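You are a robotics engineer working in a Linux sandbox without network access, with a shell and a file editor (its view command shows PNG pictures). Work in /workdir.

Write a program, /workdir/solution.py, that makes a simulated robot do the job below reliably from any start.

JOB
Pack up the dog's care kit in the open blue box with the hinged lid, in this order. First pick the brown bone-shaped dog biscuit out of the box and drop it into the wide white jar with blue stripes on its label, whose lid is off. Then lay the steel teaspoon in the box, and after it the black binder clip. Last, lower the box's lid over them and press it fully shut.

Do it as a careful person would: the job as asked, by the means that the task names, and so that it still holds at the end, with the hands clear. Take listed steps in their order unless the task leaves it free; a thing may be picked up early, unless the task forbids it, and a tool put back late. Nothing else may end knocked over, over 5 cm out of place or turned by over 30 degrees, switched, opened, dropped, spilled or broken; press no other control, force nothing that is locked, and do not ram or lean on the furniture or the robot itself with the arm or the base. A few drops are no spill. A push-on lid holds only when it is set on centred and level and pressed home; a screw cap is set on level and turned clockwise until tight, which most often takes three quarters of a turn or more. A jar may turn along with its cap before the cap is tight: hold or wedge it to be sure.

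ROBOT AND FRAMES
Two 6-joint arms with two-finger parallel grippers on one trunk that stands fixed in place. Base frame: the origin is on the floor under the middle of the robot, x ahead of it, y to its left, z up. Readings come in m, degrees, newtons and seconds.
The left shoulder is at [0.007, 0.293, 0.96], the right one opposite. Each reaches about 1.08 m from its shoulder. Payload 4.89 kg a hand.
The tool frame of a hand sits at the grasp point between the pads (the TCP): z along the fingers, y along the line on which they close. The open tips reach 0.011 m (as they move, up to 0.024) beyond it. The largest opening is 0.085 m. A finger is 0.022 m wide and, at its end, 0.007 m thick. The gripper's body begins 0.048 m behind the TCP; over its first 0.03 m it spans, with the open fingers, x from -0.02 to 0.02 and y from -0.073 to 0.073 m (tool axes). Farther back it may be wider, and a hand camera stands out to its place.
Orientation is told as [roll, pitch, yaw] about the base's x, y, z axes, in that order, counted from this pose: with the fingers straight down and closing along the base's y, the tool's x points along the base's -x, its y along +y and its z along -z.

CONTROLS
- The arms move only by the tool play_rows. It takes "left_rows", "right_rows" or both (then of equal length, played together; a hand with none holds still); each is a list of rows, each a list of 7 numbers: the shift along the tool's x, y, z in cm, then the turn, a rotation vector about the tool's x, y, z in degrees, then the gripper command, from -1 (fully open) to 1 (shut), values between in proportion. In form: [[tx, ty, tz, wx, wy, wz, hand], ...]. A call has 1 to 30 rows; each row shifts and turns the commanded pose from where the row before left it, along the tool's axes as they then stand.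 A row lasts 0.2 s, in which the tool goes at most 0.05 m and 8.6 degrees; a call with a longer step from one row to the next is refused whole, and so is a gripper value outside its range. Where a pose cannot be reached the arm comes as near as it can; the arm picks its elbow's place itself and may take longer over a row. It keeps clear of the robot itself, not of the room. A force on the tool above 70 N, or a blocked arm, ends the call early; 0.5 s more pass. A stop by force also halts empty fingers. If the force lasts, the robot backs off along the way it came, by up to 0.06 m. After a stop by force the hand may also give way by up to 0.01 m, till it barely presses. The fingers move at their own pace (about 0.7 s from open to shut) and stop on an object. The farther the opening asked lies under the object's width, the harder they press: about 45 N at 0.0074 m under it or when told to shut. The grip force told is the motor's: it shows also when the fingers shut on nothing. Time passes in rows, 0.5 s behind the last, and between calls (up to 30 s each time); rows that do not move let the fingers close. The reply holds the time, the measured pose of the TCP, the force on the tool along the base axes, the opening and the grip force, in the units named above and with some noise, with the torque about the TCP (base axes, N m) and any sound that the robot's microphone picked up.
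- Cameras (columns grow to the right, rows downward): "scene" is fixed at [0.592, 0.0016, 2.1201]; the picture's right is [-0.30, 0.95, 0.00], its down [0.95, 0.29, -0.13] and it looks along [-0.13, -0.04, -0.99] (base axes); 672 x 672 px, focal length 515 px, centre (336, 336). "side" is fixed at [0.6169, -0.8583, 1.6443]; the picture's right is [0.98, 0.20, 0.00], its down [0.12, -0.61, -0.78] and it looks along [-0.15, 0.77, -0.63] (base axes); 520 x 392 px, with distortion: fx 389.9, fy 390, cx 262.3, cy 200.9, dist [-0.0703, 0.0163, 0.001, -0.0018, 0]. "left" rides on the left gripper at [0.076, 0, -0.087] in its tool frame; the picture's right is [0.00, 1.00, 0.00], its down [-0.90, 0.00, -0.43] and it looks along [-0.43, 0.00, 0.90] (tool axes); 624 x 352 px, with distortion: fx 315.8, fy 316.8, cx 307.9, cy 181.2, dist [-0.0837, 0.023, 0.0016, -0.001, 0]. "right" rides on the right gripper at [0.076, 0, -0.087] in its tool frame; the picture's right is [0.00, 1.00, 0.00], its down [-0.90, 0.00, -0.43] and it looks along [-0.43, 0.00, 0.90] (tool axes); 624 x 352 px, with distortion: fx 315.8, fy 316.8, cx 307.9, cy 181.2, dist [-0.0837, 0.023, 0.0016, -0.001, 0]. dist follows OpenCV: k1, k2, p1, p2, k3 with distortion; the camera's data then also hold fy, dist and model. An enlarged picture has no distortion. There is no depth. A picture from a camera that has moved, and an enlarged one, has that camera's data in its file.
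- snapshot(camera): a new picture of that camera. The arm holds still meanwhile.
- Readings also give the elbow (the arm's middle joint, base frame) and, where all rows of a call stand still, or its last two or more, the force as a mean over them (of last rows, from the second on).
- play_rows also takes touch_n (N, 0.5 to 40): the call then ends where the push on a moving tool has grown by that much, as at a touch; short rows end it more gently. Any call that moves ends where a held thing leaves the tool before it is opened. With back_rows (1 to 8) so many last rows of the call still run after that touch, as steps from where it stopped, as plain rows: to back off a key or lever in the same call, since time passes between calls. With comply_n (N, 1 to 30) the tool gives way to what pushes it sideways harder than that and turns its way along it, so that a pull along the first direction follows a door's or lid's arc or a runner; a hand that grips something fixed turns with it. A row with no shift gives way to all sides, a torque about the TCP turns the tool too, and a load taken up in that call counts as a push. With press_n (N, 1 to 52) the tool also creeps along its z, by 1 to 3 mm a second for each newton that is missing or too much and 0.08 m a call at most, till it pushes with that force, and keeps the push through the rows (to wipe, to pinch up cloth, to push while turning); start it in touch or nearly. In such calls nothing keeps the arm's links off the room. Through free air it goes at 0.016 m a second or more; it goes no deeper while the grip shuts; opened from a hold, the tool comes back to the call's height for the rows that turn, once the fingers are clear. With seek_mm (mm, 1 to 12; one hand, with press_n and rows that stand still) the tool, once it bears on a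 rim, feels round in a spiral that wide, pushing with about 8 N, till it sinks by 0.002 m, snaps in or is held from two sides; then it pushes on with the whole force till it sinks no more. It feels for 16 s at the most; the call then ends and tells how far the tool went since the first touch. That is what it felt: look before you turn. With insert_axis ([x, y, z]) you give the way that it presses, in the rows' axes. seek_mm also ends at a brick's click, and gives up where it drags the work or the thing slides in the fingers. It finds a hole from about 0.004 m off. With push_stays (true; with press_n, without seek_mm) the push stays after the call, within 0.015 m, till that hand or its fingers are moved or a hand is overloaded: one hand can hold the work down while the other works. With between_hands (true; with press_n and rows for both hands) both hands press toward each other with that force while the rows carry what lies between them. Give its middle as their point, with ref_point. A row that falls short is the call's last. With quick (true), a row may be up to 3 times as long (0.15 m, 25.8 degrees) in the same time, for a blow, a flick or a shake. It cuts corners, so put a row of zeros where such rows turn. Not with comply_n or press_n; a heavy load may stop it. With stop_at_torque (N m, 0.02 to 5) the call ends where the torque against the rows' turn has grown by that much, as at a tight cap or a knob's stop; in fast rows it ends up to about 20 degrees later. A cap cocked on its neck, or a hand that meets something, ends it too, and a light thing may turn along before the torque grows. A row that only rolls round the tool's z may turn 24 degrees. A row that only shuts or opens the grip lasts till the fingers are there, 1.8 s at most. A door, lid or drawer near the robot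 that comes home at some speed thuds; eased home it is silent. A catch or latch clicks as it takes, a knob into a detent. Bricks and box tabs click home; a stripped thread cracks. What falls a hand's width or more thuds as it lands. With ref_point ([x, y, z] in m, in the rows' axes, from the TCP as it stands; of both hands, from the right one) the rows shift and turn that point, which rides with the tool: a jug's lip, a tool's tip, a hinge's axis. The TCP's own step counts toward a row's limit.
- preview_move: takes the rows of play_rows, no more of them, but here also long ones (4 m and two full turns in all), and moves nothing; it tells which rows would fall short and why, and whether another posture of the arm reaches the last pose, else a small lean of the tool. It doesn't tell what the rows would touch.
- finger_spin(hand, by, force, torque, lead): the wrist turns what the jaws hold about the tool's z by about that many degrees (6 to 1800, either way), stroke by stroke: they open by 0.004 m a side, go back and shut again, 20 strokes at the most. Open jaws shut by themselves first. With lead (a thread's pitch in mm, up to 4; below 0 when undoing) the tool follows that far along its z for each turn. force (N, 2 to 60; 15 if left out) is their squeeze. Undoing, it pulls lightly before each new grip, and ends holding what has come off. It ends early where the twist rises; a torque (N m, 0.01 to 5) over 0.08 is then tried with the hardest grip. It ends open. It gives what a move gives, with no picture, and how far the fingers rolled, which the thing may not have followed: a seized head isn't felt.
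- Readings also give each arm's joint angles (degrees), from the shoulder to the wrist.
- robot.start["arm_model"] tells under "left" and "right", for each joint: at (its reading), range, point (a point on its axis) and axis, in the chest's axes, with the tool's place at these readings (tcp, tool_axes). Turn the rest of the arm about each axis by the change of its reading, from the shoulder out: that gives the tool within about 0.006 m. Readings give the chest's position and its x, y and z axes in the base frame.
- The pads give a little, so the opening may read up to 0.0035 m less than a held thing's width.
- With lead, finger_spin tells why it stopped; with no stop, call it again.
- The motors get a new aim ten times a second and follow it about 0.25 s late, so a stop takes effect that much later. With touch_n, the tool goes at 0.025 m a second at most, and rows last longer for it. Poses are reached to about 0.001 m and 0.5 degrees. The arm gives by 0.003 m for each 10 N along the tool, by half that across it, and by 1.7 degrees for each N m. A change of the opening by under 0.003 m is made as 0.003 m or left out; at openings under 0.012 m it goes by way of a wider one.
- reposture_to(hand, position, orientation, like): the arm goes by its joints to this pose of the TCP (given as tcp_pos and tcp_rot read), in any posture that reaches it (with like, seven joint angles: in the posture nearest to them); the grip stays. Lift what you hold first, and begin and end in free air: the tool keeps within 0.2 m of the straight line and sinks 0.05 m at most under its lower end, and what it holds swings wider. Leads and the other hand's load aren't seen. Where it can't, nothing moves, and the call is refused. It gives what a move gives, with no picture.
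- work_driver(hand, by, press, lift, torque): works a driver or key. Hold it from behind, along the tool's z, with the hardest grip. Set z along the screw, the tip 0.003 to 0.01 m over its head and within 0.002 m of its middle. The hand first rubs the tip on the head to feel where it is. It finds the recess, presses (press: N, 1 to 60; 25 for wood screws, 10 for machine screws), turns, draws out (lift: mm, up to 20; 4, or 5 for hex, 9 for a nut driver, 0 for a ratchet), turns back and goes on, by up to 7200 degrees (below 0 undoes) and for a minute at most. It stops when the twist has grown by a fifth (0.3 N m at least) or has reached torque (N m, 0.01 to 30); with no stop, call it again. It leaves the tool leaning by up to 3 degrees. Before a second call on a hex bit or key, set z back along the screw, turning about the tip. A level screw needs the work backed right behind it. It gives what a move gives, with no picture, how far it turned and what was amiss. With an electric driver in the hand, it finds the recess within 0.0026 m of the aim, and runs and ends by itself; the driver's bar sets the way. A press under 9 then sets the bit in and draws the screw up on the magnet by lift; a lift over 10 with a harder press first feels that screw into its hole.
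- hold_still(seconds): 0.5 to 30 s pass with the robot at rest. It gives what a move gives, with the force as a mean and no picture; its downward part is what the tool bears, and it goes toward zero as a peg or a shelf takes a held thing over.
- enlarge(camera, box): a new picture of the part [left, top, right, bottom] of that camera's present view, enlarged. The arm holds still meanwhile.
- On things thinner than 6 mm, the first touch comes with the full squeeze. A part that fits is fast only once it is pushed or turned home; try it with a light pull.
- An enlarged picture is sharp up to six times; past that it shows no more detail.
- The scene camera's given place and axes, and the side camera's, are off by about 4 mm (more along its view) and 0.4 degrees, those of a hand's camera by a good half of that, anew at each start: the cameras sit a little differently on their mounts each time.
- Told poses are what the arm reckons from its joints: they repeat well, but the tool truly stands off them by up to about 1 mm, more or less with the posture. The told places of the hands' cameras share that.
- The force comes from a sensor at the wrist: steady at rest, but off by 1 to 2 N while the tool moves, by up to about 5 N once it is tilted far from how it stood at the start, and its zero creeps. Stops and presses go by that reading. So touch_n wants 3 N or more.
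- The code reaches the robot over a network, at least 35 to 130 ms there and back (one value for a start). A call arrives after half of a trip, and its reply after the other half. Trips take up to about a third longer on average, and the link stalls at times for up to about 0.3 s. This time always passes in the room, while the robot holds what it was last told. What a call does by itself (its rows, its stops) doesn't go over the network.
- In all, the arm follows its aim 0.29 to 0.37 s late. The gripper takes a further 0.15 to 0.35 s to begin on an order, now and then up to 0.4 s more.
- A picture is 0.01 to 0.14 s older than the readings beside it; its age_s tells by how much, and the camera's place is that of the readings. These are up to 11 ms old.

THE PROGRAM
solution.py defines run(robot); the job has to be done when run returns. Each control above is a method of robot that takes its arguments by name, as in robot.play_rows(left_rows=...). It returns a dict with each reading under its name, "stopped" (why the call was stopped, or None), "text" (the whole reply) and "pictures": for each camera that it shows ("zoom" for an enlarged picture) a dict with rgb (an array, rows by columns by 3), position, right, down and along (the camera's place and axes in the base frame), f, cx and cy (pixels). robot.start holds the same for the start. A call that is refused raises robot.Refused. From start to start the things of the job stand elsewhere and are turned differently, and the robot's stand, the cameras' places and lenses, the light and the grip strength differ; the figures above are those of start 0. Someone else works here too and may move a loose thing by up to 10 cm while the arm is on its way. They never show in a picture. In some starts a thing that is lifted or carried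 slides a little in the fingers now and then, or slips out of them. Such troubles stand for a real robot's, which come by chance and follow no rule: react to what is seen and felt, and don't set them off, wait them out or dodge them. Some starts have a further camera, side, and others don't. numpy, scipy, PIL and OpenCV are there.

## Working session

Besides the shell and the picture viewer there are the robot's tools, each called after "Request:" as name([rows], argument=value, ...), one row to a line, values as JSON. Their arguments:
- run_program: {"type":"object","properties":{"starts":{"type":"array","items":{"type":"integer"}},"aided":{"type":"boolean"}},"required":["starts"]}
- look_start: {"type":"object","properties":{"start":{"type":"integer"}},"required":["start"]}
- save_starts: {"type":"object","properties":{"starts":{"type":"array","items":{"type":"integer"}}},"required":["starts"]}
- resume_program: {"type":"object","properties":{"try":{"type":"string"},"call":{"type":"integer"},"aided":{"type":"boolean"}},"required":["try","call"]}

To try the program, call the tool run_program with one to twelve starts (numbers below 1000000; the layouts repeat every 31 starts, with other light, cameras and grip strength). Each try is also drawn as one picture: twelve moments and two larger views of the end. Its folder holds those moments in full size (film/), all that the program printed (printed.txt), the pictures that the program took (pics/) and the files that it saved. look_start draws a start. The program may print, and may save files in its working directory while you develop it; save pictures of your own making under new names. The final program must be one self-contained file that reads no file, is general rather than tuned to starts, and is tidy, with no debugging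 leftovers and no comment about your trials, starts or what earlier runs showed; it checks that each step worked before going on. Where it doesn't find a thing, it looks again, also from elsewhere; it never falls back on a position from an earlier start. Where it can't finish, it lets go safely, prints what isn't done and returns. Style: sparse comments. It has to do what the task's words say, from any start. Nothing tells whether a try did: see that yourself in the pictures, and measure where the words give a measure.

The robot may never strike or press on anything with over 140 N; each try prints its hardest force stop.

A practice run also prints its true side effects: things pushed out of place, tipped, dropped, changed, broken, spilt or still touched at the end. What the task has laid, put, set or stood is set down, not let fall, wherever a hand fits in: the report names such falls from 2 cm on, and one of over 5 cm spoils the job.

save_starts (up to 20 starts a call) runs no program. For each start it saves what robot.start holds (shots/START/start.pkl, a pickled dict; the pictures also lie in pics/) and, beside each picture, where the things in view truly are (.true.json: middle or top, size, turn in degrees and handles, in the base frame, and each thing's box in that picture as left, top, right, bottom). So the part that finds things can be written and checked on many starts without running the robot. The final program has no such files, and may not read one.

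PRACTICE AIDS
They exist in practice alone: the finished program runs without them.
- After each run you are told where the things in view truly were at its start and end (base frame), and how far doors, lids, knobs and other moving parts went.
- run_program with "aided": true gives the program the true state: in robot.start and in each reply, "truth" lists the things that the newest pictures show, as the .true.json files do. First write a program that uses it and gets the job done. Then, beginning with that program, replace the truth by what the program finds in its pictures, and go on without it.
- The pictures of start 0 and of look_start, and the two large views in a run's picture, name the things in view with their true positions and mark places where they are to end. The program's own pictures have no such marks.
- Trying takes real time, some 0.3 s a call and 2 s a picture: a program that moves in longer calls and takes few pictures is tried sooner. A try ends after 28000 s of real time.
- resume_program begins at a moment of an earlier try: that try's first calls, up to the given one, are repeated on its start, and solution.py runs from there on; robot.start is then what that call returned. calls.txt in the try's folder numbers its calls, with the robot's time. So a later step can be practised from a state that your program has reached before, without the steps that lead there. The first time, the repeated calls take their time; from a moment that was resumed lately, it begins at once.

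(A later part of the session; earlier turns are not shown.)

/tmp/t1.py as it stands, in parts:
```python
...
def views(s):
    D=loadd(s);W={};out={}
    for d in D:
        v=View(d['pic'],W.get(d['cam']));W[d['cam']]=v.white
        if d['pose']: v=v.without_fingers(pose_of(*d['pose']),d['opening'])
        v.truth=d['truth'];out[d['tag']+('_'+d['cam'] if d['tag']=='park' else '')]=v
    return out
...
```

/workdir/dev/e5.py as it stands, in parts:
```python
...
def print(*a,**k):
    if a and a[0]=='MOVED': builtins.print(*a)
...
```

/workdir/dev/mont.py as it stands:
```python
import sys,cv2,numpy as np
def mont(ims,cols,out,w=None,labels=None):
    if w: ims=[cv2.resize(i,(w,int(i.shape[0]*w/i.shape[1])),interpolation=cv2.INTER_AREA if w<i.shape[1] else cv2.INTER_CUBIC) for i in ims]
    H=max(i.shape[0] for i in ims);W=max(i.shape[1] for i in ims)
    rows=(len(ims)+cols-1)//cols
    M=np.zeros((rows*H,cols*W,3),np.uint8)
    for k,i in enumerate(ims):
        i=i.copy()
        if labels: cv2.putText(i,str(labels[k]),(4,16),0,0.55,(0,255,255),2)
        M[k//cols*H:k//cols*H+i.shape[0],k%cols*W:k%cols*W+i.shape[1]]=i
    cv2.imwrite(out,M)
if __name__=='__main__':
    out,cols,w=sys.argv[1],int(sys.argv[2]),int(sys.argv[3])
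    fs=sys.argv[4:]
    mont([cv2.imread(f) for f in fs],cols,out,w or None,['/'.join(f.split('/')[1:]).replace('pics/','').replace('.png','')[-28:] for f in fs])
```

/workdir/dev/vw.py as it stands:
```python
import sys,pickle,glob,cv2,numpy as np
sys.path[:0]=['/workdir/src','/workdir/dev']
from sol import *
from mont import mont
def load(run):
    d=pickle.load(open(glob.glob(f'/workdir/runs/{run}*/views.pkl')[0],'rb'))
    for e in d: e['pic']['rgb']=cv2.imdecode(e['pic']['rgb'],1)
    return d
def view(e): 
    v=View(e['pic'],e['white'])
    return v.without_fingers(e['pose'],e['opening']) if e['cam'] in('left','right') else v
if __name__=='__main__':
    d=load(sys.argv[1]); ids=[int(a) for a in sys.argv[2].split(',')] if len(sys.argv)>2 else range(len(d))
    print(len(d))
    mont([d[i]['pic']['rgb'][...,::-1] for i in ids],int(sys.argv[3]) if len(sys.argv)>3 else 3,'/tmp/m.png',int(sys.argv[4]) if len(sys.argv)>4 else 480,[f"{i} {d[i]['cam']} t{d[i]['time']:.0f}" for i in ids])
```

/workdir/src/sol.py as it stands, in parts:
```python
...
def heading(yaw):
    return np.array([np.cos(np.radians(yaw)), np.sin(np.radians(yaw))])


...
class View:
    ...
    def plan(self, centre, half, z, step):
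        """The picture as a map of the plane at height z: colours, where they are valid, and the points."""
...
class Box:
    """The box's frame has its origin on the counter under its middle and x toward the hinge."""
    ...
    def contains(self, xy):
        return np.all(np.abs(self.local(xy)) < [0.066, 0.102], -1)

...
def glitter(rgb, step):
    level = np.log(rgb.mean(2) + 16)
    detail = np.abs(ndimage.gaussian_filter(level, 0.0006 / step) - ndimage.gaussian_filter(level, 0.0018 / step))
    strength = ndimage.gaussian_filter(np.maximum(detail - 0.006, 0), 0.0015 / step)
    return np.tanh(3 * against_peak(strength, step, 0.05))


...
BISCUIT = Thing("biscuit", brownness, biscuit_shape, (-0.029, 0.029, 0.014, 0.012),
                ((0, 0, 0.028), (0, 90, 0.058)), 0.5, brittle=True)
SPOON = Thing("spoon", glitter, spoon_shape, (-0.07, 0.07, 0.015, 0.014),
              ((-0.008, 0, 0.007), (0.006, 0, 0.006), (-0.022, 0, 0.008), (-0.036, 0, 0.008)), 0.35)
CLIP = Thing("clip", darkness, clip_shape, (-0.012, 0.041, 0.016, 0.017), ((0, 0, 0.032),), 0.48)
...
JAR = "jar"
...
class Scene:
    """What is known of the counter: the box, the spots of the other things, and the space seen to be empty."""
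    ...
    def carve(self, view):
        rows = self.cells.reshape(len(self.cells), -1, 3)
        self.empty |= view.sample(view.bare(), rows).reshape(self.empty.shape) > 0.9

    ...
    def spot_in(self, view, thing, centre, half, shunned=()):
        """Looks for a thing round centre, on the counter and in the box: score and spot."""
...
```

Request:
run_program(starts=[31,33,36,37,38,39,40,41,42,43], aided=true)

```text
start 31: the program ran to its end; ended at 224 s after 125 calls; force stops 0; side effects: none; picture: runs/014_start31/film.png
truly, at the start (base frame, m): dog biscuit middle [0.62, -0.04, 0.925], turned 0.0 degrees; chew jar middle [0.579, -0.431, 0.966], turned -141.0 degrees; teaspoon middle [0.525, 0.165, 0.922], turned -32.0 degrees; lunch box top [0.62, -0.04, 0.919], turned -90.0 degrees; bag clip middle [0.604, 0.44, 0.923], turned 136.0 degrees; lunch box lid middle [0.732, -0.04, 1.025], turned to 105.0 degrees (shut 0.0, open 105.0); lunch box middle [0.62, -0.04, 0.936], turned -90.0 degrees
truly, at the end (base frame, m): dog biscuit middle [0.576, -0.434, 0.925], turned 0.0 degrees; chew jar middle [0.579, -0.431, 0.966], turned -141.0 degrees; teaspoon middle [0.605, -0.035, 0.926], turned -90.0 degrees; lunch box top [0.62, -0.04, 0.919], turned -90.0 degrees; bag clip middle [0.647, -0.043, 0.927], turned -179.0 degrees; lunch box lid middle [0.618, -0.04, 0.982], turned to -0.0 degrees (shut 0.0, open 105.0)
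truly, parts that move: lunch box lid turns from 0 (shut) to 105 (open) degrees: 105 at the start, -0 to 105 on the way, -0 at the end; pill drawer slides from 0 (shut) to 410 (open) mm: 0 at the start, 0 to 0 on the way, 0 at the end; turntable tray turns from 0 (shut) to 360 (open) degrees: 0 at the start, 0 to 0 on the way, 0 at the end; battery drawer slides from 0 (shut) to 410 (open) mm: 0 at the start, 0 to 0 on the way, 0 at the end
Done: the biscuit is in the jar, the spoon and the clip are in the box, and its lid is shut.

start 33: the program ran to its end; ended at 240 s after 143 calls; force stops 0; side effects: none; picture: runs/014_start33/film.png
truly, at the start (base frame, m): dog biscuit middle [0.62, -0.04, 0.925], turned 0.0 degrees; chew jar middle [0.627, -0.244, 0.966], turned -101.0 degrees; teaspoon middle [0.682, 0.179, 0.922], turned 168.0 degrees; lunch box top [0.62, -0.04, 0.919], turned -90.0 degrees; bag clip middle [0.509, 0.371, 0.923], turned 128.0 degrees; lunch box lid middle [0.732, -0.04, 1.025], turned to 105.0 degrees (shut 0.0, open 105.0); lunch box middle [0.62, -0.04, 0.936], turned -90.0 degrees
truly, at the end (base frame, m): dog biscuit middle [0.625, -0.249, 0.925], turned -3.0 degrees; chew jar middle [0.627, -0.244, 0.966], turned -101.0 degrees; teaspoon middle [0.6, -0.043, 0.926], turned 92.0 degrees; lunch box top [0.621, -0.04, 0.919], turned -90.0 degrees; bag clip middle [0.64, -0.048, 0.927], turned 179.0 degrees; lunch box lid middle [0.618, -0.04, 0.982], turned to -0.0 degrees (shut 0.0, open 105.0)
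truly, parts that move: lunch box lid turns from 0 (shut) to 105 (open) degrees: 105 at the start, -0 to 105 on the way, -0 at the end; pill drawer slides from 0 (shut) to 410 (open) mm: 0 at the start, 0 to 0 on the way, 0 at the end; battery drawer slides from 0 (shut) to 410 (open) mm: 0 at the start, 0 to 0 on the way, 0 at the end
Trouble: the spoon slipped out of the fingers.
Done: the biscuit is in the jar, the spoon and the clip are in the box, and its lid is shut.

start 36: the program ran to its end; ended at 220 s after 123 calls; force stops 0; side effects: none; picture: runs/014_start36/film.png
truly, at the start (base frame, m): dog biscuit middle [0.57, 0.01, 0.925], turned 0.0 degrees; chew jar middle [0.623, -0.319, 0.966], turned -115.0 degrees; teaspoon middle [0.652, 0.191, 0.922], turned -38.0 degrees; lunch box top [0.57, 0.01, 0.919], turned -90.0 degrees; bag clip middle [0.599, 0.324, 0.923], turned 56.0 degrees; lunch box lid middle [0.682, 0.01, 1.025], turned to 105.0 degrees (shut 0.0, open 105.0); lunch box middle [0.57, 0.01, 0.936], turned -90.0 degrees
truly, at the end (base frame, m): dog biscuit middle [0.621, -0.32, 0.925], turned 0.0 degrees; chew jar middle [0.623, -0.319, 0.966], turned -115.0 degrees; teaspoon middle [0.552, 0.009, 0.926], turned -90.0 degrees; lunch box top [0.571, 0.01, 0.919], turned -90.0 degrees; bag clip middle [0.59, 0.029, 0.927], turned 0.0 degrees; lunch box lid middle [0.568, 0.01, 0.982], turned to -0.0 degrees (shut 0.0, open 105.0); supplement bottle middle [0.74, 0.35, 0.957], turned -20.0 degrees
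truly, parts that move: lunch box lid turns from 0 (shut) to 105 (open) degrees: 105 at the start, -0 to 105 on the way, -0 at the end; pill drawer slides from 0 (shut) to 410 (open) mm: 0 at the start, 0 to 0 on the way, 0 at the end; turntable tray turns from 0 (shut) to 360 (open) degrees: 0 at the start, 0 to 0 on the way, 0 at the end
Done: the biscuit is in the jar, the spoon and the clip are in the box, and its lid is shut.

start 37: the program ran to its end; ended at 231 s after 130 calls; force stops 0; side effects: none; picture: runs/014_start37/film.png
truly, at the start (base frame, m): dog biscuit middle [0.62, -0.04, 0.925], turned 0.0 degrees; chew jar middle [0.717, -0.256, 0.966], turned -96.0 degrees; teaspoon middle [0.525, 0.218, 0.922], turned -16.0 degrees; lunch box top [0.62, -0.04, 0.919], turned -90.0 degrees; bag clip middle [0.788, 0.167, 0.923], turned -42.0 degrees; lunch box lid middle [0.732, -0.04, 1.025], turned to 105.0 degrees (shut 0.0, open 105.0)
truly, at the end (base frame, m): dog biscuit middle [0.712, -0.264, 0.925], turned -5.0 degrees; chew jar middle [0.717, -0.256, 0.966], turned -97.0 degrees; teaspoon middle [0.6, -0.029, 0.926], turned -90.0 degrees; lunch box top [0.621, -0.04, 0.919], turned -90.0 degrees; bag clip middle [0.65, -0.04, 0.927], turned -89.0 degrees; lunch box lid middle [0.619, -0.04, 0.982], turned to -0.0 degrees (shut 0.0, open 105.0)
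truly, parts that move: lunch box lid turns from 0 (shut) to 105 (open) degrees: 105 at the start, -0 to 105 on the way, -0 at the end; pill drawer slides from 0 (shut) to 410 (open) mm: 0 at the start, 0 to 0 on the way, 0 at the end
Trouble: the biscuit is no longer under the hand.
Done: the biscuit is in the jar, the spoon and the clip are in the box, and its lid is shut.

start 38: the program ran to its end; ended at 209 s after 123 calls; force stops 0; side effects: none; picture: runs/014_start38/film.png
truly, at the start (base frame, m): dog biscuit middle [0.62, -0.04, 0.925], turned 0.0 degrees; chew jar middle [0.601, -0.291, 0.966], turned -73.0 degrees; teaspoon middle [0.687, 0.154, 0.922], turned -31.0 degrees; lunch box top [0.62, -0.04, 0.919], turned -90.0 degrees; bag clip middle [0.573, 0.453, 0.923], turned -52.0 degrees; lunch box lid middle [0.732, -0.04, 1.025], turned to 105.0 degrees (shut 0.0, open 105.0); lunch box middle [0.62, -0.04, 0.936], turned -90.0 degrees
truly, at the end (base frame, m): dog biscuit middle [0.596, -0.294, 0.925], turned 4.0 degrees; chew jar middle [0.601, -0.291, 0.966], turned -73.0 degrees; teaspoon middle [0.598, -0.042, 0.926], turned -91.0 degrees; lunch box top [0.62, -0.04, 0.919], turned -90.0 degrees; bag clip middle [0.641, -0.021, 0.927], turned -90.0 degrees; lunch box lid middle [0.618, -0.04, 0.982], turned to -0.0 degrees (shut 0.0, open 105.0)
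truly, parts that move: lunch box lid turns from 0 (shut) to 105 (open) degrees: 105 at the start, -0 to 105 on the way, -0 at the end; pill drawer slides from 0 (shut) to 410 (open) mm: 0 at the start, 0 to 0 on the way, 0 at the end; turntable tray turns from 0 (shut) to 360 (open) degrees: 0 at the start, 0 to 0 on the way, 0 at the end; battery drawer slides from 0 (shut) to 410 (open) mm: 0 at the start, 0 to 0 on the way, 0 at the end
Done: the biscuit is in the jar, the spoon and the clip are in the box, and its lid is shut.

start 39: the program ran to its end; ended at 151 s after 110 calls; force stops 0; side effects: biscuit broken; picture: runs/014_start39/film.png
truly, at the start (base frame, m): dog biscuit middle [0.62, -0.04, 0.925], turned 0.0 degrees; chew jar middle [0.586, -0.398, 0.966], turned -101.0 degrees; teaspoon middle [0.595, 0.169, 0.922], turned 89.0 degrees; lunch box top [0.62, -0.04, 0.919], turned -90.0 degrees; bag clip middle [0.491, 0.348, 0.923], turned 140.0 degrees; lunch box lid middle [0.732, -0.04, 1.025], turned to 105.0 degrees (shut 0.0, open 105.0); lunch box middle [0.62, -0.04, 0.936], turned -90.0 degrees
truly, at the end (base frame, m): dog biscuit middle [118.7, 6.2, -59.994], turned 1.0 degrees; chew jar middle [0.586, -0.398, 0.966], turned -101.0 degrees; teaspoon middle [0.595, 0.169, 0.922], turned 89.0 degrees; lunch box top [0.62, -0.039, 0.919], turned -90.0 degrees; bag clip middle [0.491, 0.348, 0.923], turned 140.0 degrees; lunch box lid middle [0.732, -0.039, 1.025], turned to 105.0 degrees (shut 0.0, open 105.0)
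truly, parts that move: lunch box lid turns from 0 (shut) to 105 (open) degrees: 105 at the start, 105 to 105 on the way, 105 at the end; pill drawer slides from 0 (shut) to 410 (open) mm: 0 at the start, 0 to 0 on the way, 0 at the end
Trouble: the fingers closed beside the biscuit.
Trouble: the fingers closed beside the biscuit.
Trouble: the fingers closed beside the biscuit.
Trouble: the fingers closed beside the biscuit.
Trouble: the fingers did not come down round the biscuit.
Trouble: the fingers did not come down round the biscuit.
Not done: drop the biscuit into the jar, lay the spoon in the box, lay the clip in the box, shut the lid.

start 40: the program ran to its end; ended at 190 s after 126 calls; force stops 0; side effects: none; picture: runs/014_start40/film.png
truly, at the start (base frame, m): dog biscuit middle [0.57, -0.09, 0.925], turned 0.0 degrees; chew jar middle [0.622, -0.437, 0.966], turned -142.0 degrees; teaspoon middle [0.46, 0.107, 0.922], turned 47.0 degrees; lunch box top [0.57, -0.09, 0.919], turned -90.0 degrees; bag clip middle [0.535, 0.257, 0.923], turned -66.0 degrees; lunch box lid middle [0.682, -0.09, 1.025], turned to 105.0 degrees (shut 0.0, open 105.0); lunch box middle [0.57, -0.09, 0.936], turned -90.0 degrees
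truly, at the end (base frame, m): dog biscuit middle [0.621, -0.439, 0.925], turned -2.0 degrees; chew jar middle [0.622, -0.437, 0.966], turned -142.0 degrees; teaspoon middle [0.552, -0.092, 0.926], turned 89.0 degrees; lunch box top [0.57, -0.09, 0.919], turned -90.0 degrees; bag clip middle [0.599, -0.11, 0.927], turned -91.0 degrees; lunch box lid middle [0.682, -0.09, 1.025], turned to 105.0 degrees (shut 0.0, open 105.0); treat pouch middle [0.585, 0.58, 1.005], turned -40.0 degrees; lid middle [0.7, 0.51, 1.014], turned 60.0 degrees; supplement bottle middle [0.725, 0.39, 0.965], turned -10.0 degrees; pill vial middle [0.7, 0.51, 0.966], turned 60.0 degrees
truly, parts that move: lunch box lid turns from 0 (shut) to 105 (open) degrees: 105 at the start, 105 to 105 on the way, 105 at the end; pill drawer slides from 0 (shut) to 410 (open) mm: 0 at the start, 0 to 0 on the way, 0 at the end; turntable tray turns from 0 (shut) to 360 (open) degrees: 0 at the start, 0 to 0 on the way, 0 at the end
Trying again: the clip is not seen in the box
Trouble: the clip is no longer under the hand.
Trouble: the clip is no longer under the hand.
Trouble: the clip is no longer under the hand.
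Trouble: the clip is no longer under the hand.
Trouble: the clip is no longer under the hand.
Trouble: the clip is no longer under the hand.
Not done: lay the clip in the box, shut the lid.

start 41: the program ran to its end; ended at 209 s after 124 calls; force stops 0; side effects: none; picture: runs/014_start41/film.png
truly, at the start (base frame, m): dog biscuit middle [0.57, -0.04, 0.925], turned 0.0 degrees; chew jar middle [0.567, -0.453, 0.966], turned -77.0 degrees; teaspoon middle [0.628, 0.16, 0.922], turned -22.0 degrees; lunch box top [0.57, -0.04, 0.919], turned -90.0 degrees; bag clip middle [0.571, 0.453, 0.923], turned -113.0 degrees; lunch box lid middle [0.682, -0.04, 1.025], turned to 105.0 degrees (shut 0.0, open 105.0); lunch box middle [0.57, -0.04, 0.936], turned -90.0 degrees
truly, at the end (base frame, m): dog biscuit middle [0.566, -0.452, 0.925], turned 4.0 degrees; chew jar middle [0.567, -0.453, 0.966], turned -77.0 degrees; teaspoon middle [0.558, -0.041, 0.926], turned -88.0 degrees; lunch box top [0.571, -0.04, 0.919], turned -90.0 degrees; bag clip middle [0.602, -0.017, 0.927], turned -90.0 degrees; lunch box lid middle [0.568, -0.04, 0.982], turned to -0.0 degrees (shut 0.0, open 105.0); lid middle [0.7, 0.56, 1.014], turned 60.0 degrees; treat pouch middle [0.585, 0.63, 1.005], turned -40.0 degrees; supplement bottle middle [0.725, 0.44, 0.965], turned -10.0 degrees
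truly, parts that move: lunch box lid turns from 0 (shut) to 105 (open) degrees: 105 at the start, -0 to 105 on the way, -0 at the end; pill drawer slides from 0 (shut) to 410 (open) mm: 0 at the start, 0 to 0 on the way, 0 at the end; turntable tray turns from 0 (shut) to 360 (open) degrees: 0 at the start, 0 to 0 on the way, 0 at the end; battery drawer slides from 0 (shut) to 410 (open) mm: 0 at the start, 0 to 0 on the way, 0 at the end
Done: the biscuit is in the jar, the spoon and the clip are in the box, and its lid is shut.

start 42: the program ran to its end; ended at 210 s after 128 calls; force stops 0; side effects: none; picture: runs/014_start42/film.png
truly, at the start (base frame, m): dog biscuit middle [0.62, 0.01, 0.925], turned 0.0 degrees; chew jar middle [0.601, -0.219, 0.966], turned -116.0 degrees; teaspoon middle [0.507, 0.052, 0.922], turned -78.0 degrees; lunch box top [0.62, 0.01, 0.919], turned -90.0 degrees; bag clip middle [0.553, 0.286, 0.923], turned -47.0 degrees; lunch box lid middle [0.732, 0.01, 1.025], turned to 105.0 degrees (shut 0.0, open 105.0)
truly, at the end (base frame, m): dog biscuit middle [0.599, -0.222, 0.925], turned -1.0 degrees; chew jar middle [0.601, -0.219, 0.966], turned -116.0 degrees; teaspoon middle [0.605, 0.006, 0.926], turned -90.0 degrees; lunch box top [0.621, 0.01, 0.919], turned -90.0 degrees; bag clip middle [0.652, 0.01, 0.927], turned -90.0 degrees; lunch box lid middle [0.618, 0.01, 0.982], turned to -0.0 degrees (shut 0.0, open 105.0)
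truly, parts that move: lunch box lid turns from 0 (shut) to 105 (open) degrees: 105 at the start, -0 to 105 on the way, -0 at the end; pill drawer slides from 0 (shut) to 410 (open) mm: 0 at the start, 0 to 0 on the way, 0 at the end
Done: the biscuit is in the jar, the spoon and the clip are in the box, and its lid is shut.

start 43: the program ran to its end; ended at 164 s after 113 calls; force stops 0; side effects: none; picture: runs/014_start43/film.png
truly, at the start (base frame, m): dog biscuit middle [0.62, -0.04, 0.925], turned 0.0 degrees; chew jar middle [0.681, -0.437, 0.966], turned -98.0 degrees; teaspoon middle [0.669, 0.176, 0.922], turned -25.0 degrees; lunch box top [0.62, -0.04, 0.919], turned -90.0 degrees; bag clip middle [0.505, 0.139, 0.923], turned 166.0 degrees; lunch box lid middle [0.732, -0.04, 1.025], turned to 105.0 degrees (shut 0.0, open 105.0); lunch box middle [0.62, -0.04, 0.936], turned -90.0 degrees
truly, at the end (base frame, m): dog biscuit middle [0.642, -0.112, 0.925], turned 3.0 degrees; chew jar middle [0.681, -0.437, 0.966], turned -98.0 degrees; teaspoon middle [0.669, 0.176, 0.922], turned -25.0 degrees; lunch box top [0.62, -0.04, 0.919], turned -90.0 degrees; bag clip middle [0.505, 0.139, 0.923], turned 166.0 degrees; lunch box lid middle [0.732, -0.04, 1.025], turned to 105.0 degrees (shut 0.0, open 105.0)
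truly, parts that move: lunch box lid turns from 0 (shut) to 105 (open) degrees: 105 at the start, 105 to 105 on the way, 105 at the end; pill drawer slides from 0 (shut) to 410 (open) mm: 0 at the start, 0 to 0 on the way, 0 at the end
Trouble: the biscuit is no longer under the hand.
Trouble: the fingers closed beside the biscuit.
Trouble: the fingers closed beside the biscuit.
Trouble: the fingers closed beside the biscuit.
Trouble: the fingers closed beside the biscuit.
Trouble: the fingers closed beside the biscuit.
Not done: drop the biscuit into the jar, lay the spoon in the box, lay the clip in the box, shut the lid.
```

```bash
cd /workdir; for r in 39 43; do echo == $r; awk '$1>=10 && $1<=66' runs/014_start$r/log.txt | grep -vE 'route|vantage|move > False' | cut -c1-130 | head -32; done; echo == 40; awk '$1>=135 && $1<=172' runs/014_start40/log.txt | grep -vE 'route|vantage|move > False' | cut -c1-130 | head -24
```

```text
== 39
11 LOOK 4 right
11 spot_in v4 biscuit [.6242 -.0407 0] .1200 > (.8890,[.6222 -.0397 -180])
11 hold > Hold(off 0.000 t180 op 0.045 p0 r0) pen 0.00
14 grip .0450 > None R [.6238 -.0404 1.0555 -0 -0 -0] op .0452 .1000 Fz .1000
15 LOOK 5 right B(0.608 0.016 0.925 -1.0 0) X(0.620 -0.040 0.937 -90.0 0)
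15 spot_in v5 biscuit [.6222 -.0397 -180] .1200 > (.7346,[.6102 .0173 -180])
15 hold > Hold(off 0.000 t180 op 0.045 p0 r14) pen 0.01
17 LOOK 6 right B(0.606 0.027 0.925 -2.0 0)
17 spot_in v6 biscuit [.6102 .0173 -180] .1200 > (.7894,[.6092 .0283 177])
17 hold > Hold(off 0.000 t270 op 0.068 p-12 r14) pen 0.08
22 grip .0680 > None R [.6128 .0254 .9887 13 13 87] op .0684 0 Fz .5000
22 LOOK 7 right
22 spot_in v7 biscuit [.6092 .0283 177] .1200 > (.6959,[.6052 .0283 -178])
28 move > True R [.6099 .0253 .9464 12 14 91] op .0684 .4000 Fz 2.7
29 LOOK 8 right
29 spot_in v8 biscuit [.6052 .0283 -178] .0120 > (.5619,[.6052 .0273 -180])
31 grip .0560 > None R [.6098 .0252 .9494 12 14 91] op .0563 0 Fz .7000
33 grip .0630 > None R [.6098 .0252 .9494 12 14 91] op .0632 .1000 Fz .7000
35 grip .0550 > None R [.6098 .0252 .9494 12 14 91] op .0553 0 Fz .5000
37 grip .0630 > None R [.6098 .0252 .9494 12 14 91] op .0632 .1000 Fz .5000
38 grip .0540 > None R [.6098 .0252 .9494 12 14 91] op .0544 0 Fz .4000
41 grip .0680 > None R [.6098 .0252 .9494 12 14 91] op .0684 .1000 Fz .6000
41 pick RAISED the fingers closed beside the biscuit
42 grip .0520 > None R [.6098 .0252 .9494 12 14 91] op .0524 0 Fz .6000
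46 LOOK 9 right B(0.601 0.026 0.925 0.0 0)
46 spot_in v9 biscuit [.6052 .0283 -178] .1200 > (.8326,[.6042 .0263 -180])
46 hold > Hold(off 0.000 t180 op 0.038 p0 r14) pen 0.28
48 grip .0380 > None R [.6051 .0286 1.0566 -0 -0 -0] op .0383 0 Fz .1000
49 LOOK 10 right
49 spot_in v10 biscuit [.6042 .0263 -180] .1200 > (.7800,[.6042 .0273 -178])
55 move > True R [.6047 .0226 .9468 14 0 2] op .0383 .2000 Fz 1.6000
56 LOOK 11 right
== 43
12 LOOK 4 right
12 spot_in v4 biscuit [.6210 -.0393 0] .1200 > (.8966,[.6210 -.0403 -180])
12 hold > Hold(off 0.000 t180 op 0.045 p0 r0) pen 0.00
15 grip .0450 > None R [.6220 -.0396 1.0610 0 -0 -0] op .0451 .1000 Fz 0
16 LOOK 5 right B(0.631 -0.090 0.925 4.0 0) X(0.620 -0.040 0.937 -90.0 0)
16 spot_in v5 biscuit [.6210 -.0403 -180] .1200 > (.4422,[.6300 -.0893 -177])
16 pick RAISED the biscuit is no longer under the hand
20 grip .0520 > None R [.6210 -.0402 1.0601 -0 0 -0] op .0525 .1000 Fz 0
20 LOOK 6 right B(0.634 -0.102 0.925 5.0 0)
20 spot_in v6 biscuit [.6210 -.0403 -180] .1200 > (.8114,[.6350 -.1033 -176])
20 hold > Hold(off 0.000 t180 op 0.038 p0 r-14) pen 0.09
22 grip .0380 > None R [.6210 -.0402 1.0601 -0 0 -0] op .0385 .2000 Fz -.2000
24 LOOK 7 right
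24 spot_in v7 biscuit [.6350 -.1033 -176] .1200 > (.8130,[.6350 -.1033 -177])
30 move > True R [.6344 -.0980 .9466 -14 -0 3] op .0385 0 Fz 1.3000
31 LOOK 8 right
31 spot_in v8 biscuit [.6350 -.1033 -177] .0120 > (.6786,[.6350 -.1023 -174])
33 grip .0260 > None R [.6345 -.0977 .9501 -14 -1 3] op .0263 .1000 Fz 3
36 grip .0330 > None R [.6343 -.0978 .9490 -14 -1 3] op .0333 .1000 Fz -.1000
38 grip .0250 > None R [.6347 -.0975 .9502 -14 -1 3] op .0259 .6000 Fz 3
40 grip .0330 > None R [.6344 -.0975 .9491 -14 -1 3] op .0329 .1000 Fz .8000
42 grip .0240 > None R [.6344 -.0973 .9504 -14 -1 3] op .0241 .8000 Fz 3.5
44 grip .0380 > None R [.6339 -.0981 .9494 -14 -1 3] op .0381 .1000 Fz .1000
44 pick RAISED the fingers closed beside the biscuit
48 grip .0520 > None R [.6360 -.1035 1.0594 0 0 -0] op .0522 0 Fz -.6000
48 LOOK 9 right B(0.634 -0.107 0.925 4.0 0)
48 spot_in v9 biscuit [.6350 -.1033 -177] .1200 > (.8949,[.6350 -.1073 -177])
48 hold > Hold(off 0.000 t180 op 0.038 p0 r-14) pen 0.40
50 grip .0380 > None R [.6360 -.1035 1.0594 0 0 -0] op .0381 0 Fz -1.1000
51 LOOK 10 right
51 spot_in v10 biscuit [.6350 -.1073 -177] .1200 > (.8105,[.6350 -.1073 -178])
58 move > True R [.6349 -.1021 .9465 -14 -0 1] op .0381 .1000 Fz 1.4000
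== 40
136 lay_in_box L > None [2s]
138 grip .0520 > None L [.5691 -.0899 1.0583 0 -0 0] op .0520 0 Fz .2000
138 LOOK 25 left C(0.599 -0.110 0.927 -91.0 0) X(0.570 -0.090 0.936 -90.0 0)
138 LOOK 26 right
138 fit_box > (Box(0.5695 -0.0889 0.9140 -0.4 103.9),.9621)
138 spot_in v25 spoon [.5695 -.0889] .1200 > (.7374,[.5515 -.0909 88])
138 spot_in v25 clip [.5695 -.0889] .1200 > (.4743,[.5875 -.1079 1.5000])
138 strays L (spoon,clip) > (clip) [3s]
142 LOOK 27 left
142 spot_in v27 clip [.5789 -.1095 -.2186] .1200 > (.5379,[.5865 -.1079 -3])
142 hold > Hold(off 0.000 t0 op 0.049 p0 r0) pen 0.00
144 grip .0490 > None L [.5789 -.1094 1.0574 0 -0 -0] op .0488 .1000 Fz .2000
146 LOOK 28 left
146 spot_in v28 clip [.5865 -.1079 -3] .1200 > (.3343,[.5875 -.1089 -3])
146 pick RAISED the clip is no longer under the hand
150 grip .0520 > None L [.5868 -.1084 1.0580 0 0 0] op .0520 .1000 Fz -.1000
150 LOOK 29 left
150 spot_in v29 clip [.5865 -.1079 -3] .1200 > (.5522,[.5875 -.1079 -1.5000])
150 hold > Hold(off 0.000 t0 op 0.049 p0 r0) pen 0.00
152 grip .0490 > None L [.5868 -.1084 1.0580 0 0 0] op .0488 .1000 Fz 0
153 LOOK 30 left
153 spot_in v30 clip [.5875 -.1079 -1.5000] .1200 > (.3701,[.5875 -.1079 1.5000])
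153 pick RAISED the clip is no longer under the hand
157 grip .0520 > None L [.5873 -.1077 1.0587 0 0 0] op .0520 .1000 Fz -.3000
```

```bash
cd /workdir; awk '$1>=56 && $1<=125' runs/014_start39/log.txt | grep -vE 'route|vantage|move > False|spot_in' | cut -c1-110 | sed -n 1,46p | awk '{ if ($2=="grip") print $1,$2,$3,$(NF-4),$(NF-3),$(NF-2),$(NF-1),$NF; else print}'; for r in 31 33 36 37 38 40 41 42; do grep -m3 -E 'grip .02[456]0 > None R' runs/014_start$r/log.txt | awk -v r=$r '{printf "%s:%s op %s F %s | ",r,$3,$(NF-3),$(NF-2)}'; done; python3 dev/vw.py 014_start40 24,25,28 3 560
```

```text
56 LOOK 11 right
59 grip .0260 op .0265 .6000 Fz 3
61 grip .0330 op .0331 0 Fz -.2000
63 grip .0250 op .0256 1 Fz 2.6
65 grip .0330 op .0337 .1000 Fz .2000
67 grip .0240 op .0236 1.1000 Fz 3.1
69 grip .0380 op .0376 .1000 Fz .9000
69 pick RAISED the fingers closed beside the biscuit
72 grip .0520 op .0517 .1000 Fz .4000
72 LOOK 12 right B(0.600 0.031 0.925 -1.0 0)
72 hold > Hold(off 0.000 t270 op 0.068 p0 r14) pen 0.51
78 grip .0680 op .0688 0 Fz 1.7
78 LOOK 13 right
84 move > True R [.6036 .0326 .9447 -0 14 91] op .0684 .1000 Fz 2.7
85 LOOK 14 right
86 grip .0560 op .0556 .1000 Fz -.1000
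89 grip .0630 op .0628 0 Fz -.2000
90 grip .0550 op .0547 0 Fz .1000
93 grip .0630 op .0628 0 Fz -.1000
94 grip .0540 op .0536 0 Fz 0
97 grip .0680 op .0688 0 Fz -.1000
97 pick RAISED the fingers closed beside the biscuit
98 grip .0520 op .0517 0 Fz 0
102 LOOK 15 right B(0.595 0.030 0.925 1.0 0)
102 hold > Hold(off 0.000 t180 op 0.038 p0 r14) pen 0.69
104 grip .0380 op .0376 0 Fz .2000
106 LOOK 16 right
112 move > True R [.5986 .0257 .9468 14 0 1] op .0376 .2000 Fz 2.3
113 LOOK 17 right
115 grip .0260 0 Fz .4000 heard: crash
118 grip .0330 op .0328 0 Fz .6000
119 grip .0250 op .0248 0 Fz .6000
122 grip .0330 op .0328 .1000 Fz .8000
123 grip .0240 op .0236 .1000 Fz .6000
125 grip .0380 op .0376 0 Fz .6000
125 pick RAISED the fingers closed beside the biscuit
31:.0260 op .0279 F 3.3 | 31:.0250 op .0279 F 6.4 | 33:.0260 op .0281 F 3.6 | 33:.0250 op .0281 F 5.6 | 36:.0260 op .0280 F 8 | 37:.0260 op .0288 F 5.9 | 38:.0260 op .0281 F 12 | 40:.0260 op .0280 F 6 | 41:.0260 op .0281 F 6 | 42:.0260 op .0279 F 4.1 | 42:.0250 op .0279 F 9.8 | 39
```

View /tmp/m.png

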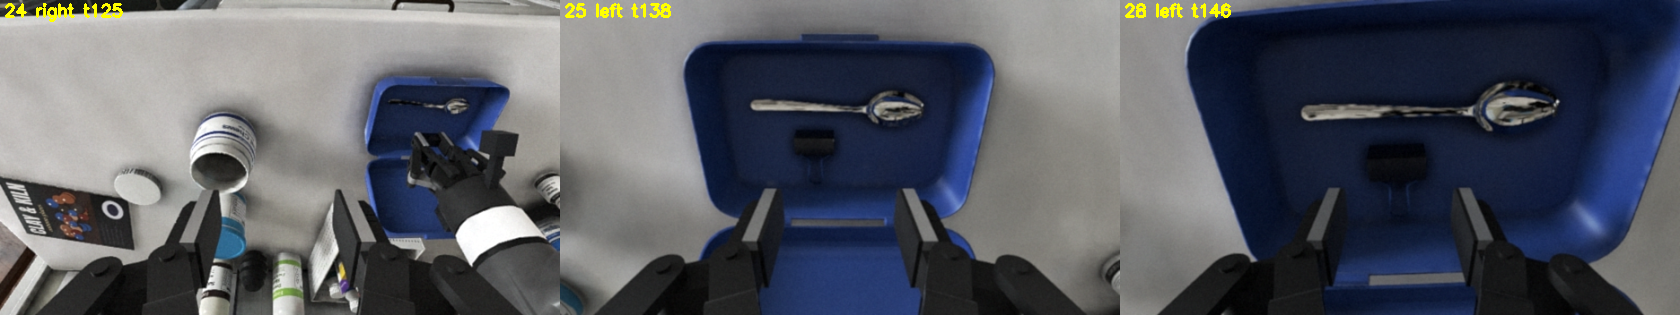

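```bash
cd /workdir; cat > dev/ev.py <<'E'
import sys;sys.path.insert(0,'/workdir/dev')
from vw import *
import os
from multiprocessing import Pool
cv2.setNumThreads(1)
TH={'biscuit':BISCUIT,'spoon':SPOON,'clip':CLIP,'jar':JAR}
NM={'dog biscuit':'biscuit','teaspoon':'spoon','bag clip':'clip','chew jar':'jar'}
def true_spot(n,t):
    x,y=t['centre'][:2];yaw=t.get('yaw') or 0
    if n=='clip': yaw+=90;return np.array([*np.array([x,y])-0.0145*heading(yaw),yaw])
    return np.array([x,y,yaw])
def replay(run):
    """yields (index, entry, view, scene, truth spots)"""
    d=load(run);T={};sc=None
    for i,e in enumerate(d):
        for t in e['truth'] or []:
            if t['name'] in NM and 'centre' in t: T[NM[t['name']]]=t
        v=view(e)
        if e['box']:
            if sc is None: sc=Scene(Box(*e['box']),[view(x) for x in d[:i]])
            sc.box=Box(*e['box']);sc.spots={TH[k]:s for k,s in e['spots'].items()}
            if e['cam']!='scene': sc.carve(v)
            yield i,e,v,sc,{n:(true_spot(n,t),t) for n,t in T.items()}
def runs(pat='0*'):
    return [os.path.basename(os.path.dirname(f)) for f in sorted(glob.glob(f'/workdir/runs/{pat}/views.pkl')) if not '/010_' in f]
def hull(sc,xy):
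    ix=int(round((xy[0]-sc.cells[0,0,0,0])/0.01));iy=int(round((xy[1]+0.8)/0.01))
    if ix<0 or ix>=len(sc.cells) or iy>=160 or iy<0: return 0
    return int(np.logical_and.accumulate(~sc.empty[ix,iy]).sum())
E
cat > /tmp/e1.py <<'E'
import sys;sys.path.insert(0,'/workdir/dev')
from ev import *
def one(run):
    out=[]
    for i,e,v,sc,T in replay(run):
        if e['held'] or e['time']>260: continue
        far=e['cam']=='scene' or e['pose'][2]>1.2
        for n in('spoon','clip'):
            if n not in T: continue
            s,t=T[n]
            if t['centre'][2]>0.93 or sc.box.contains(s): continue
            if far:
                if e['cam']=='right' or (n=='clip' and 'spoon' not in e['spots']) or (n=='spoon' and e['time']<30): continue
                c,h=np.array([sc.edge+0.2,0]),(0.21,0.7)
            else:
                if e['pose'][2]<0.97 or n not in e['spots']: continue
                c,h=e['spots'][n],0.12
            a,p=sc.spot_in(v,TH[n],s,0.025) if np.all(np.abs(s-np.r_[c[:2],0])[:2]<h) else (None,None)
            b,q=sc.spot_in(v,TH[n],c,h,[s,np.r_[s[:2]+.04*heading(s[2]),0],np.r_[s[:2]-.04*heading(s[2]),0]])
            out.append((run,i,n,'scene' if e['cam']=='scene' else 'far' if far else 'close',a,hull(sc,s),b,q,None if q is None else hull(sc,q)))
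    return out
if __name__=='__main__':
    R=sum(Pool(2).map(one,runs(),1),[]);pickle.dump(R,open('/tmp/e1.pkl','wb'))
    for n in('spoon','clip'):
        for k in('scene','far','close'):
            r=[x for x in R if x[2]==n and x[3]==k]
            print(n,k,'true',' '.join('%.2f/%d'%(x[4],x[5]) for x in sorted([x for x in r if x[4] is not None],key=lambda x:x[4])[:9]),'| hull',sorted([x[5] for x in r if x[4] is not None])[::max(1,len(r)//8)])
            print('   false',' '.join('%.2f/%s'%(x[6],x[8]) for x in sorted(r,key=lambda x:-x[6])[:14]))
E
time python3 /tmp/e1.py
```

```text
spoon scene true 0.55/9 0.56/2 0.61/19 0.61/9 0.70/1 0.77/3 0.79/2 0.79/2 0.80/2 | hull [1, 1, 2, 2, 2, 2, 2, 2, 3, 9, 9, 19]
   false 0.61/0 0.61/0 0.58/0 0.56/0 0.56/0 0.55/13 0.52/19 0.50/19 0.49/0 0.48/0 0.47/0 0.46/0
spoon far true 0.56/2 0.61/9 0.64/19 0.66/9 0.68/1 0.70/2 0.72/1 0.74/2 0.74/2 | hull [1, 1, 2, 2, 2, 2, 2, 2, 3, 9, 9, 19]
   false 0.62/10 0.60/19 0.59/12 0.59/14 0.58/15 0.57/16 0.57/15 0.56/19 0.53/8 0.53/8 0.52/19 0.52/12
spoon close true 0.46/2 0.55/2 0.57/9 0.58/2 0.60/0 0.65/2 0.65/2 0.65/1 0.66/9 | hull [0, 1, 1, 2, 2, 2, 2, 2, 3, 9]
   false 0.47/1 0.43/0 0.43/1 0.42/1 0.41/0 0.41/0 0.40/0 0.40/0 0.39/0 0.37/0 0.37/0 0.37/0 0.36/0 0.36/0
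clip scene true 0.77/5 0.78/4 0.78/5 0.81/3 0.81/4 0.86/3 0.88/5 0.89/5 0.89/5 | hull [3, 3, 4, 4, 4, 5, 5, 5, 5, 5, 5]
   false 0.53/13 0.52/11 0.45/0 0.44/19 0.42/19 0.41/0 0.40/19 0.37/19 0.37/6 0.36/4 0.34/3
clip far true 0.42/5 0.74/5 0.75/3 0.79/5 0.81/4 0.81/4 0.84/5 0.85/3 0.85/4 | hull [3, 3, 4, 4, 4, 5, 5, 5, 5, 5, 5]
   false 0.52/19 0.52/19 0.51/14 0.51/19 0.51/19 0.50/19 0.50/19 0.50/19 0.49/19 0.49/19 0.45/19
clip close true 0.56/0 0.68/0 0.72/3 0.78/3 0.78/4 0.78/5 0.79/5 0.79/4 0.79/4 | hull [0, 3, 3, 4, 4, 4, 4, 5, 5]
   false 0.36/19 0.36/19 0.34/19 0.30/19 0.28/19 0.26/19 0.25/13 0.24/13 0.18/19 0.17/19 0.15/19 0.14/19 0.11/0 0.07/0
real	1m52.850s
user	3m34.203s
sys	0m3.314s
```

```bash
cd /workdir; cat > /tmp/e2.py <<'E'
import sys;sys.path.insert(0,'/workdir/dev')
from ev import *
R=pickle.load(open('/tmp/e1.pkl','rb'))
sel=[]
for k,cnt in (('scene',3),('far',3),('close',4)):
    r=[x for x in R if x[2]=='spoon' and x[3]==k]
    seen=set()
    for x in sorted(r,key=lambda x:-x[6]):
        if x[0] not in seen and len(seen)<cnt: seen.add(x[0]);sel.append((x,False))
for k,cnt in (('scene',1),('far',1),('close',3)):
    sel+=[(x,True) for x in sorted([x for x in R if x[2]=='spoon' and x[3]==k and x[4]],key=lambda x:x[4])[:cnt]]
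ims=[];lab=[]
for x,true in sel:
    for i,e,v,sc,T in replay(x[0]):
        if i==x[1]:
            s=T['spoon'][0] if true else x[7]
            rgb,valid,_=v.plan(s,0.1,sc.box.z+0.007,0.001)
            g=np.uint8(np.dstack([glitter(rgb,0.001)*valid]*3)*255);c=np.uint8(np.clip(rgb*1.3,0,255))[...,::-1].copy()
            a,b=(100+70*sg*heading(s[2])[::-1] for sg in(1,-1))
            cv2.circle(g,tuple(np.int32(a)),4,(0,0,255),-1);cv2.circle(g,tuple(np.int32(b)),2,(0,255,0),-1)
            ims.append(np.hstack([c,g]));lab.append('%s %s %s %.2f x%.2f'%('T' if true else 'F',x[0][-2:],x[3],x[4] if true else x[6],s[0]-sc.edge));break
mont(ims,4,'/tmp/m.png',400,lab)
E
python3 /tmp/e2.py
```

```text
(no output)
```

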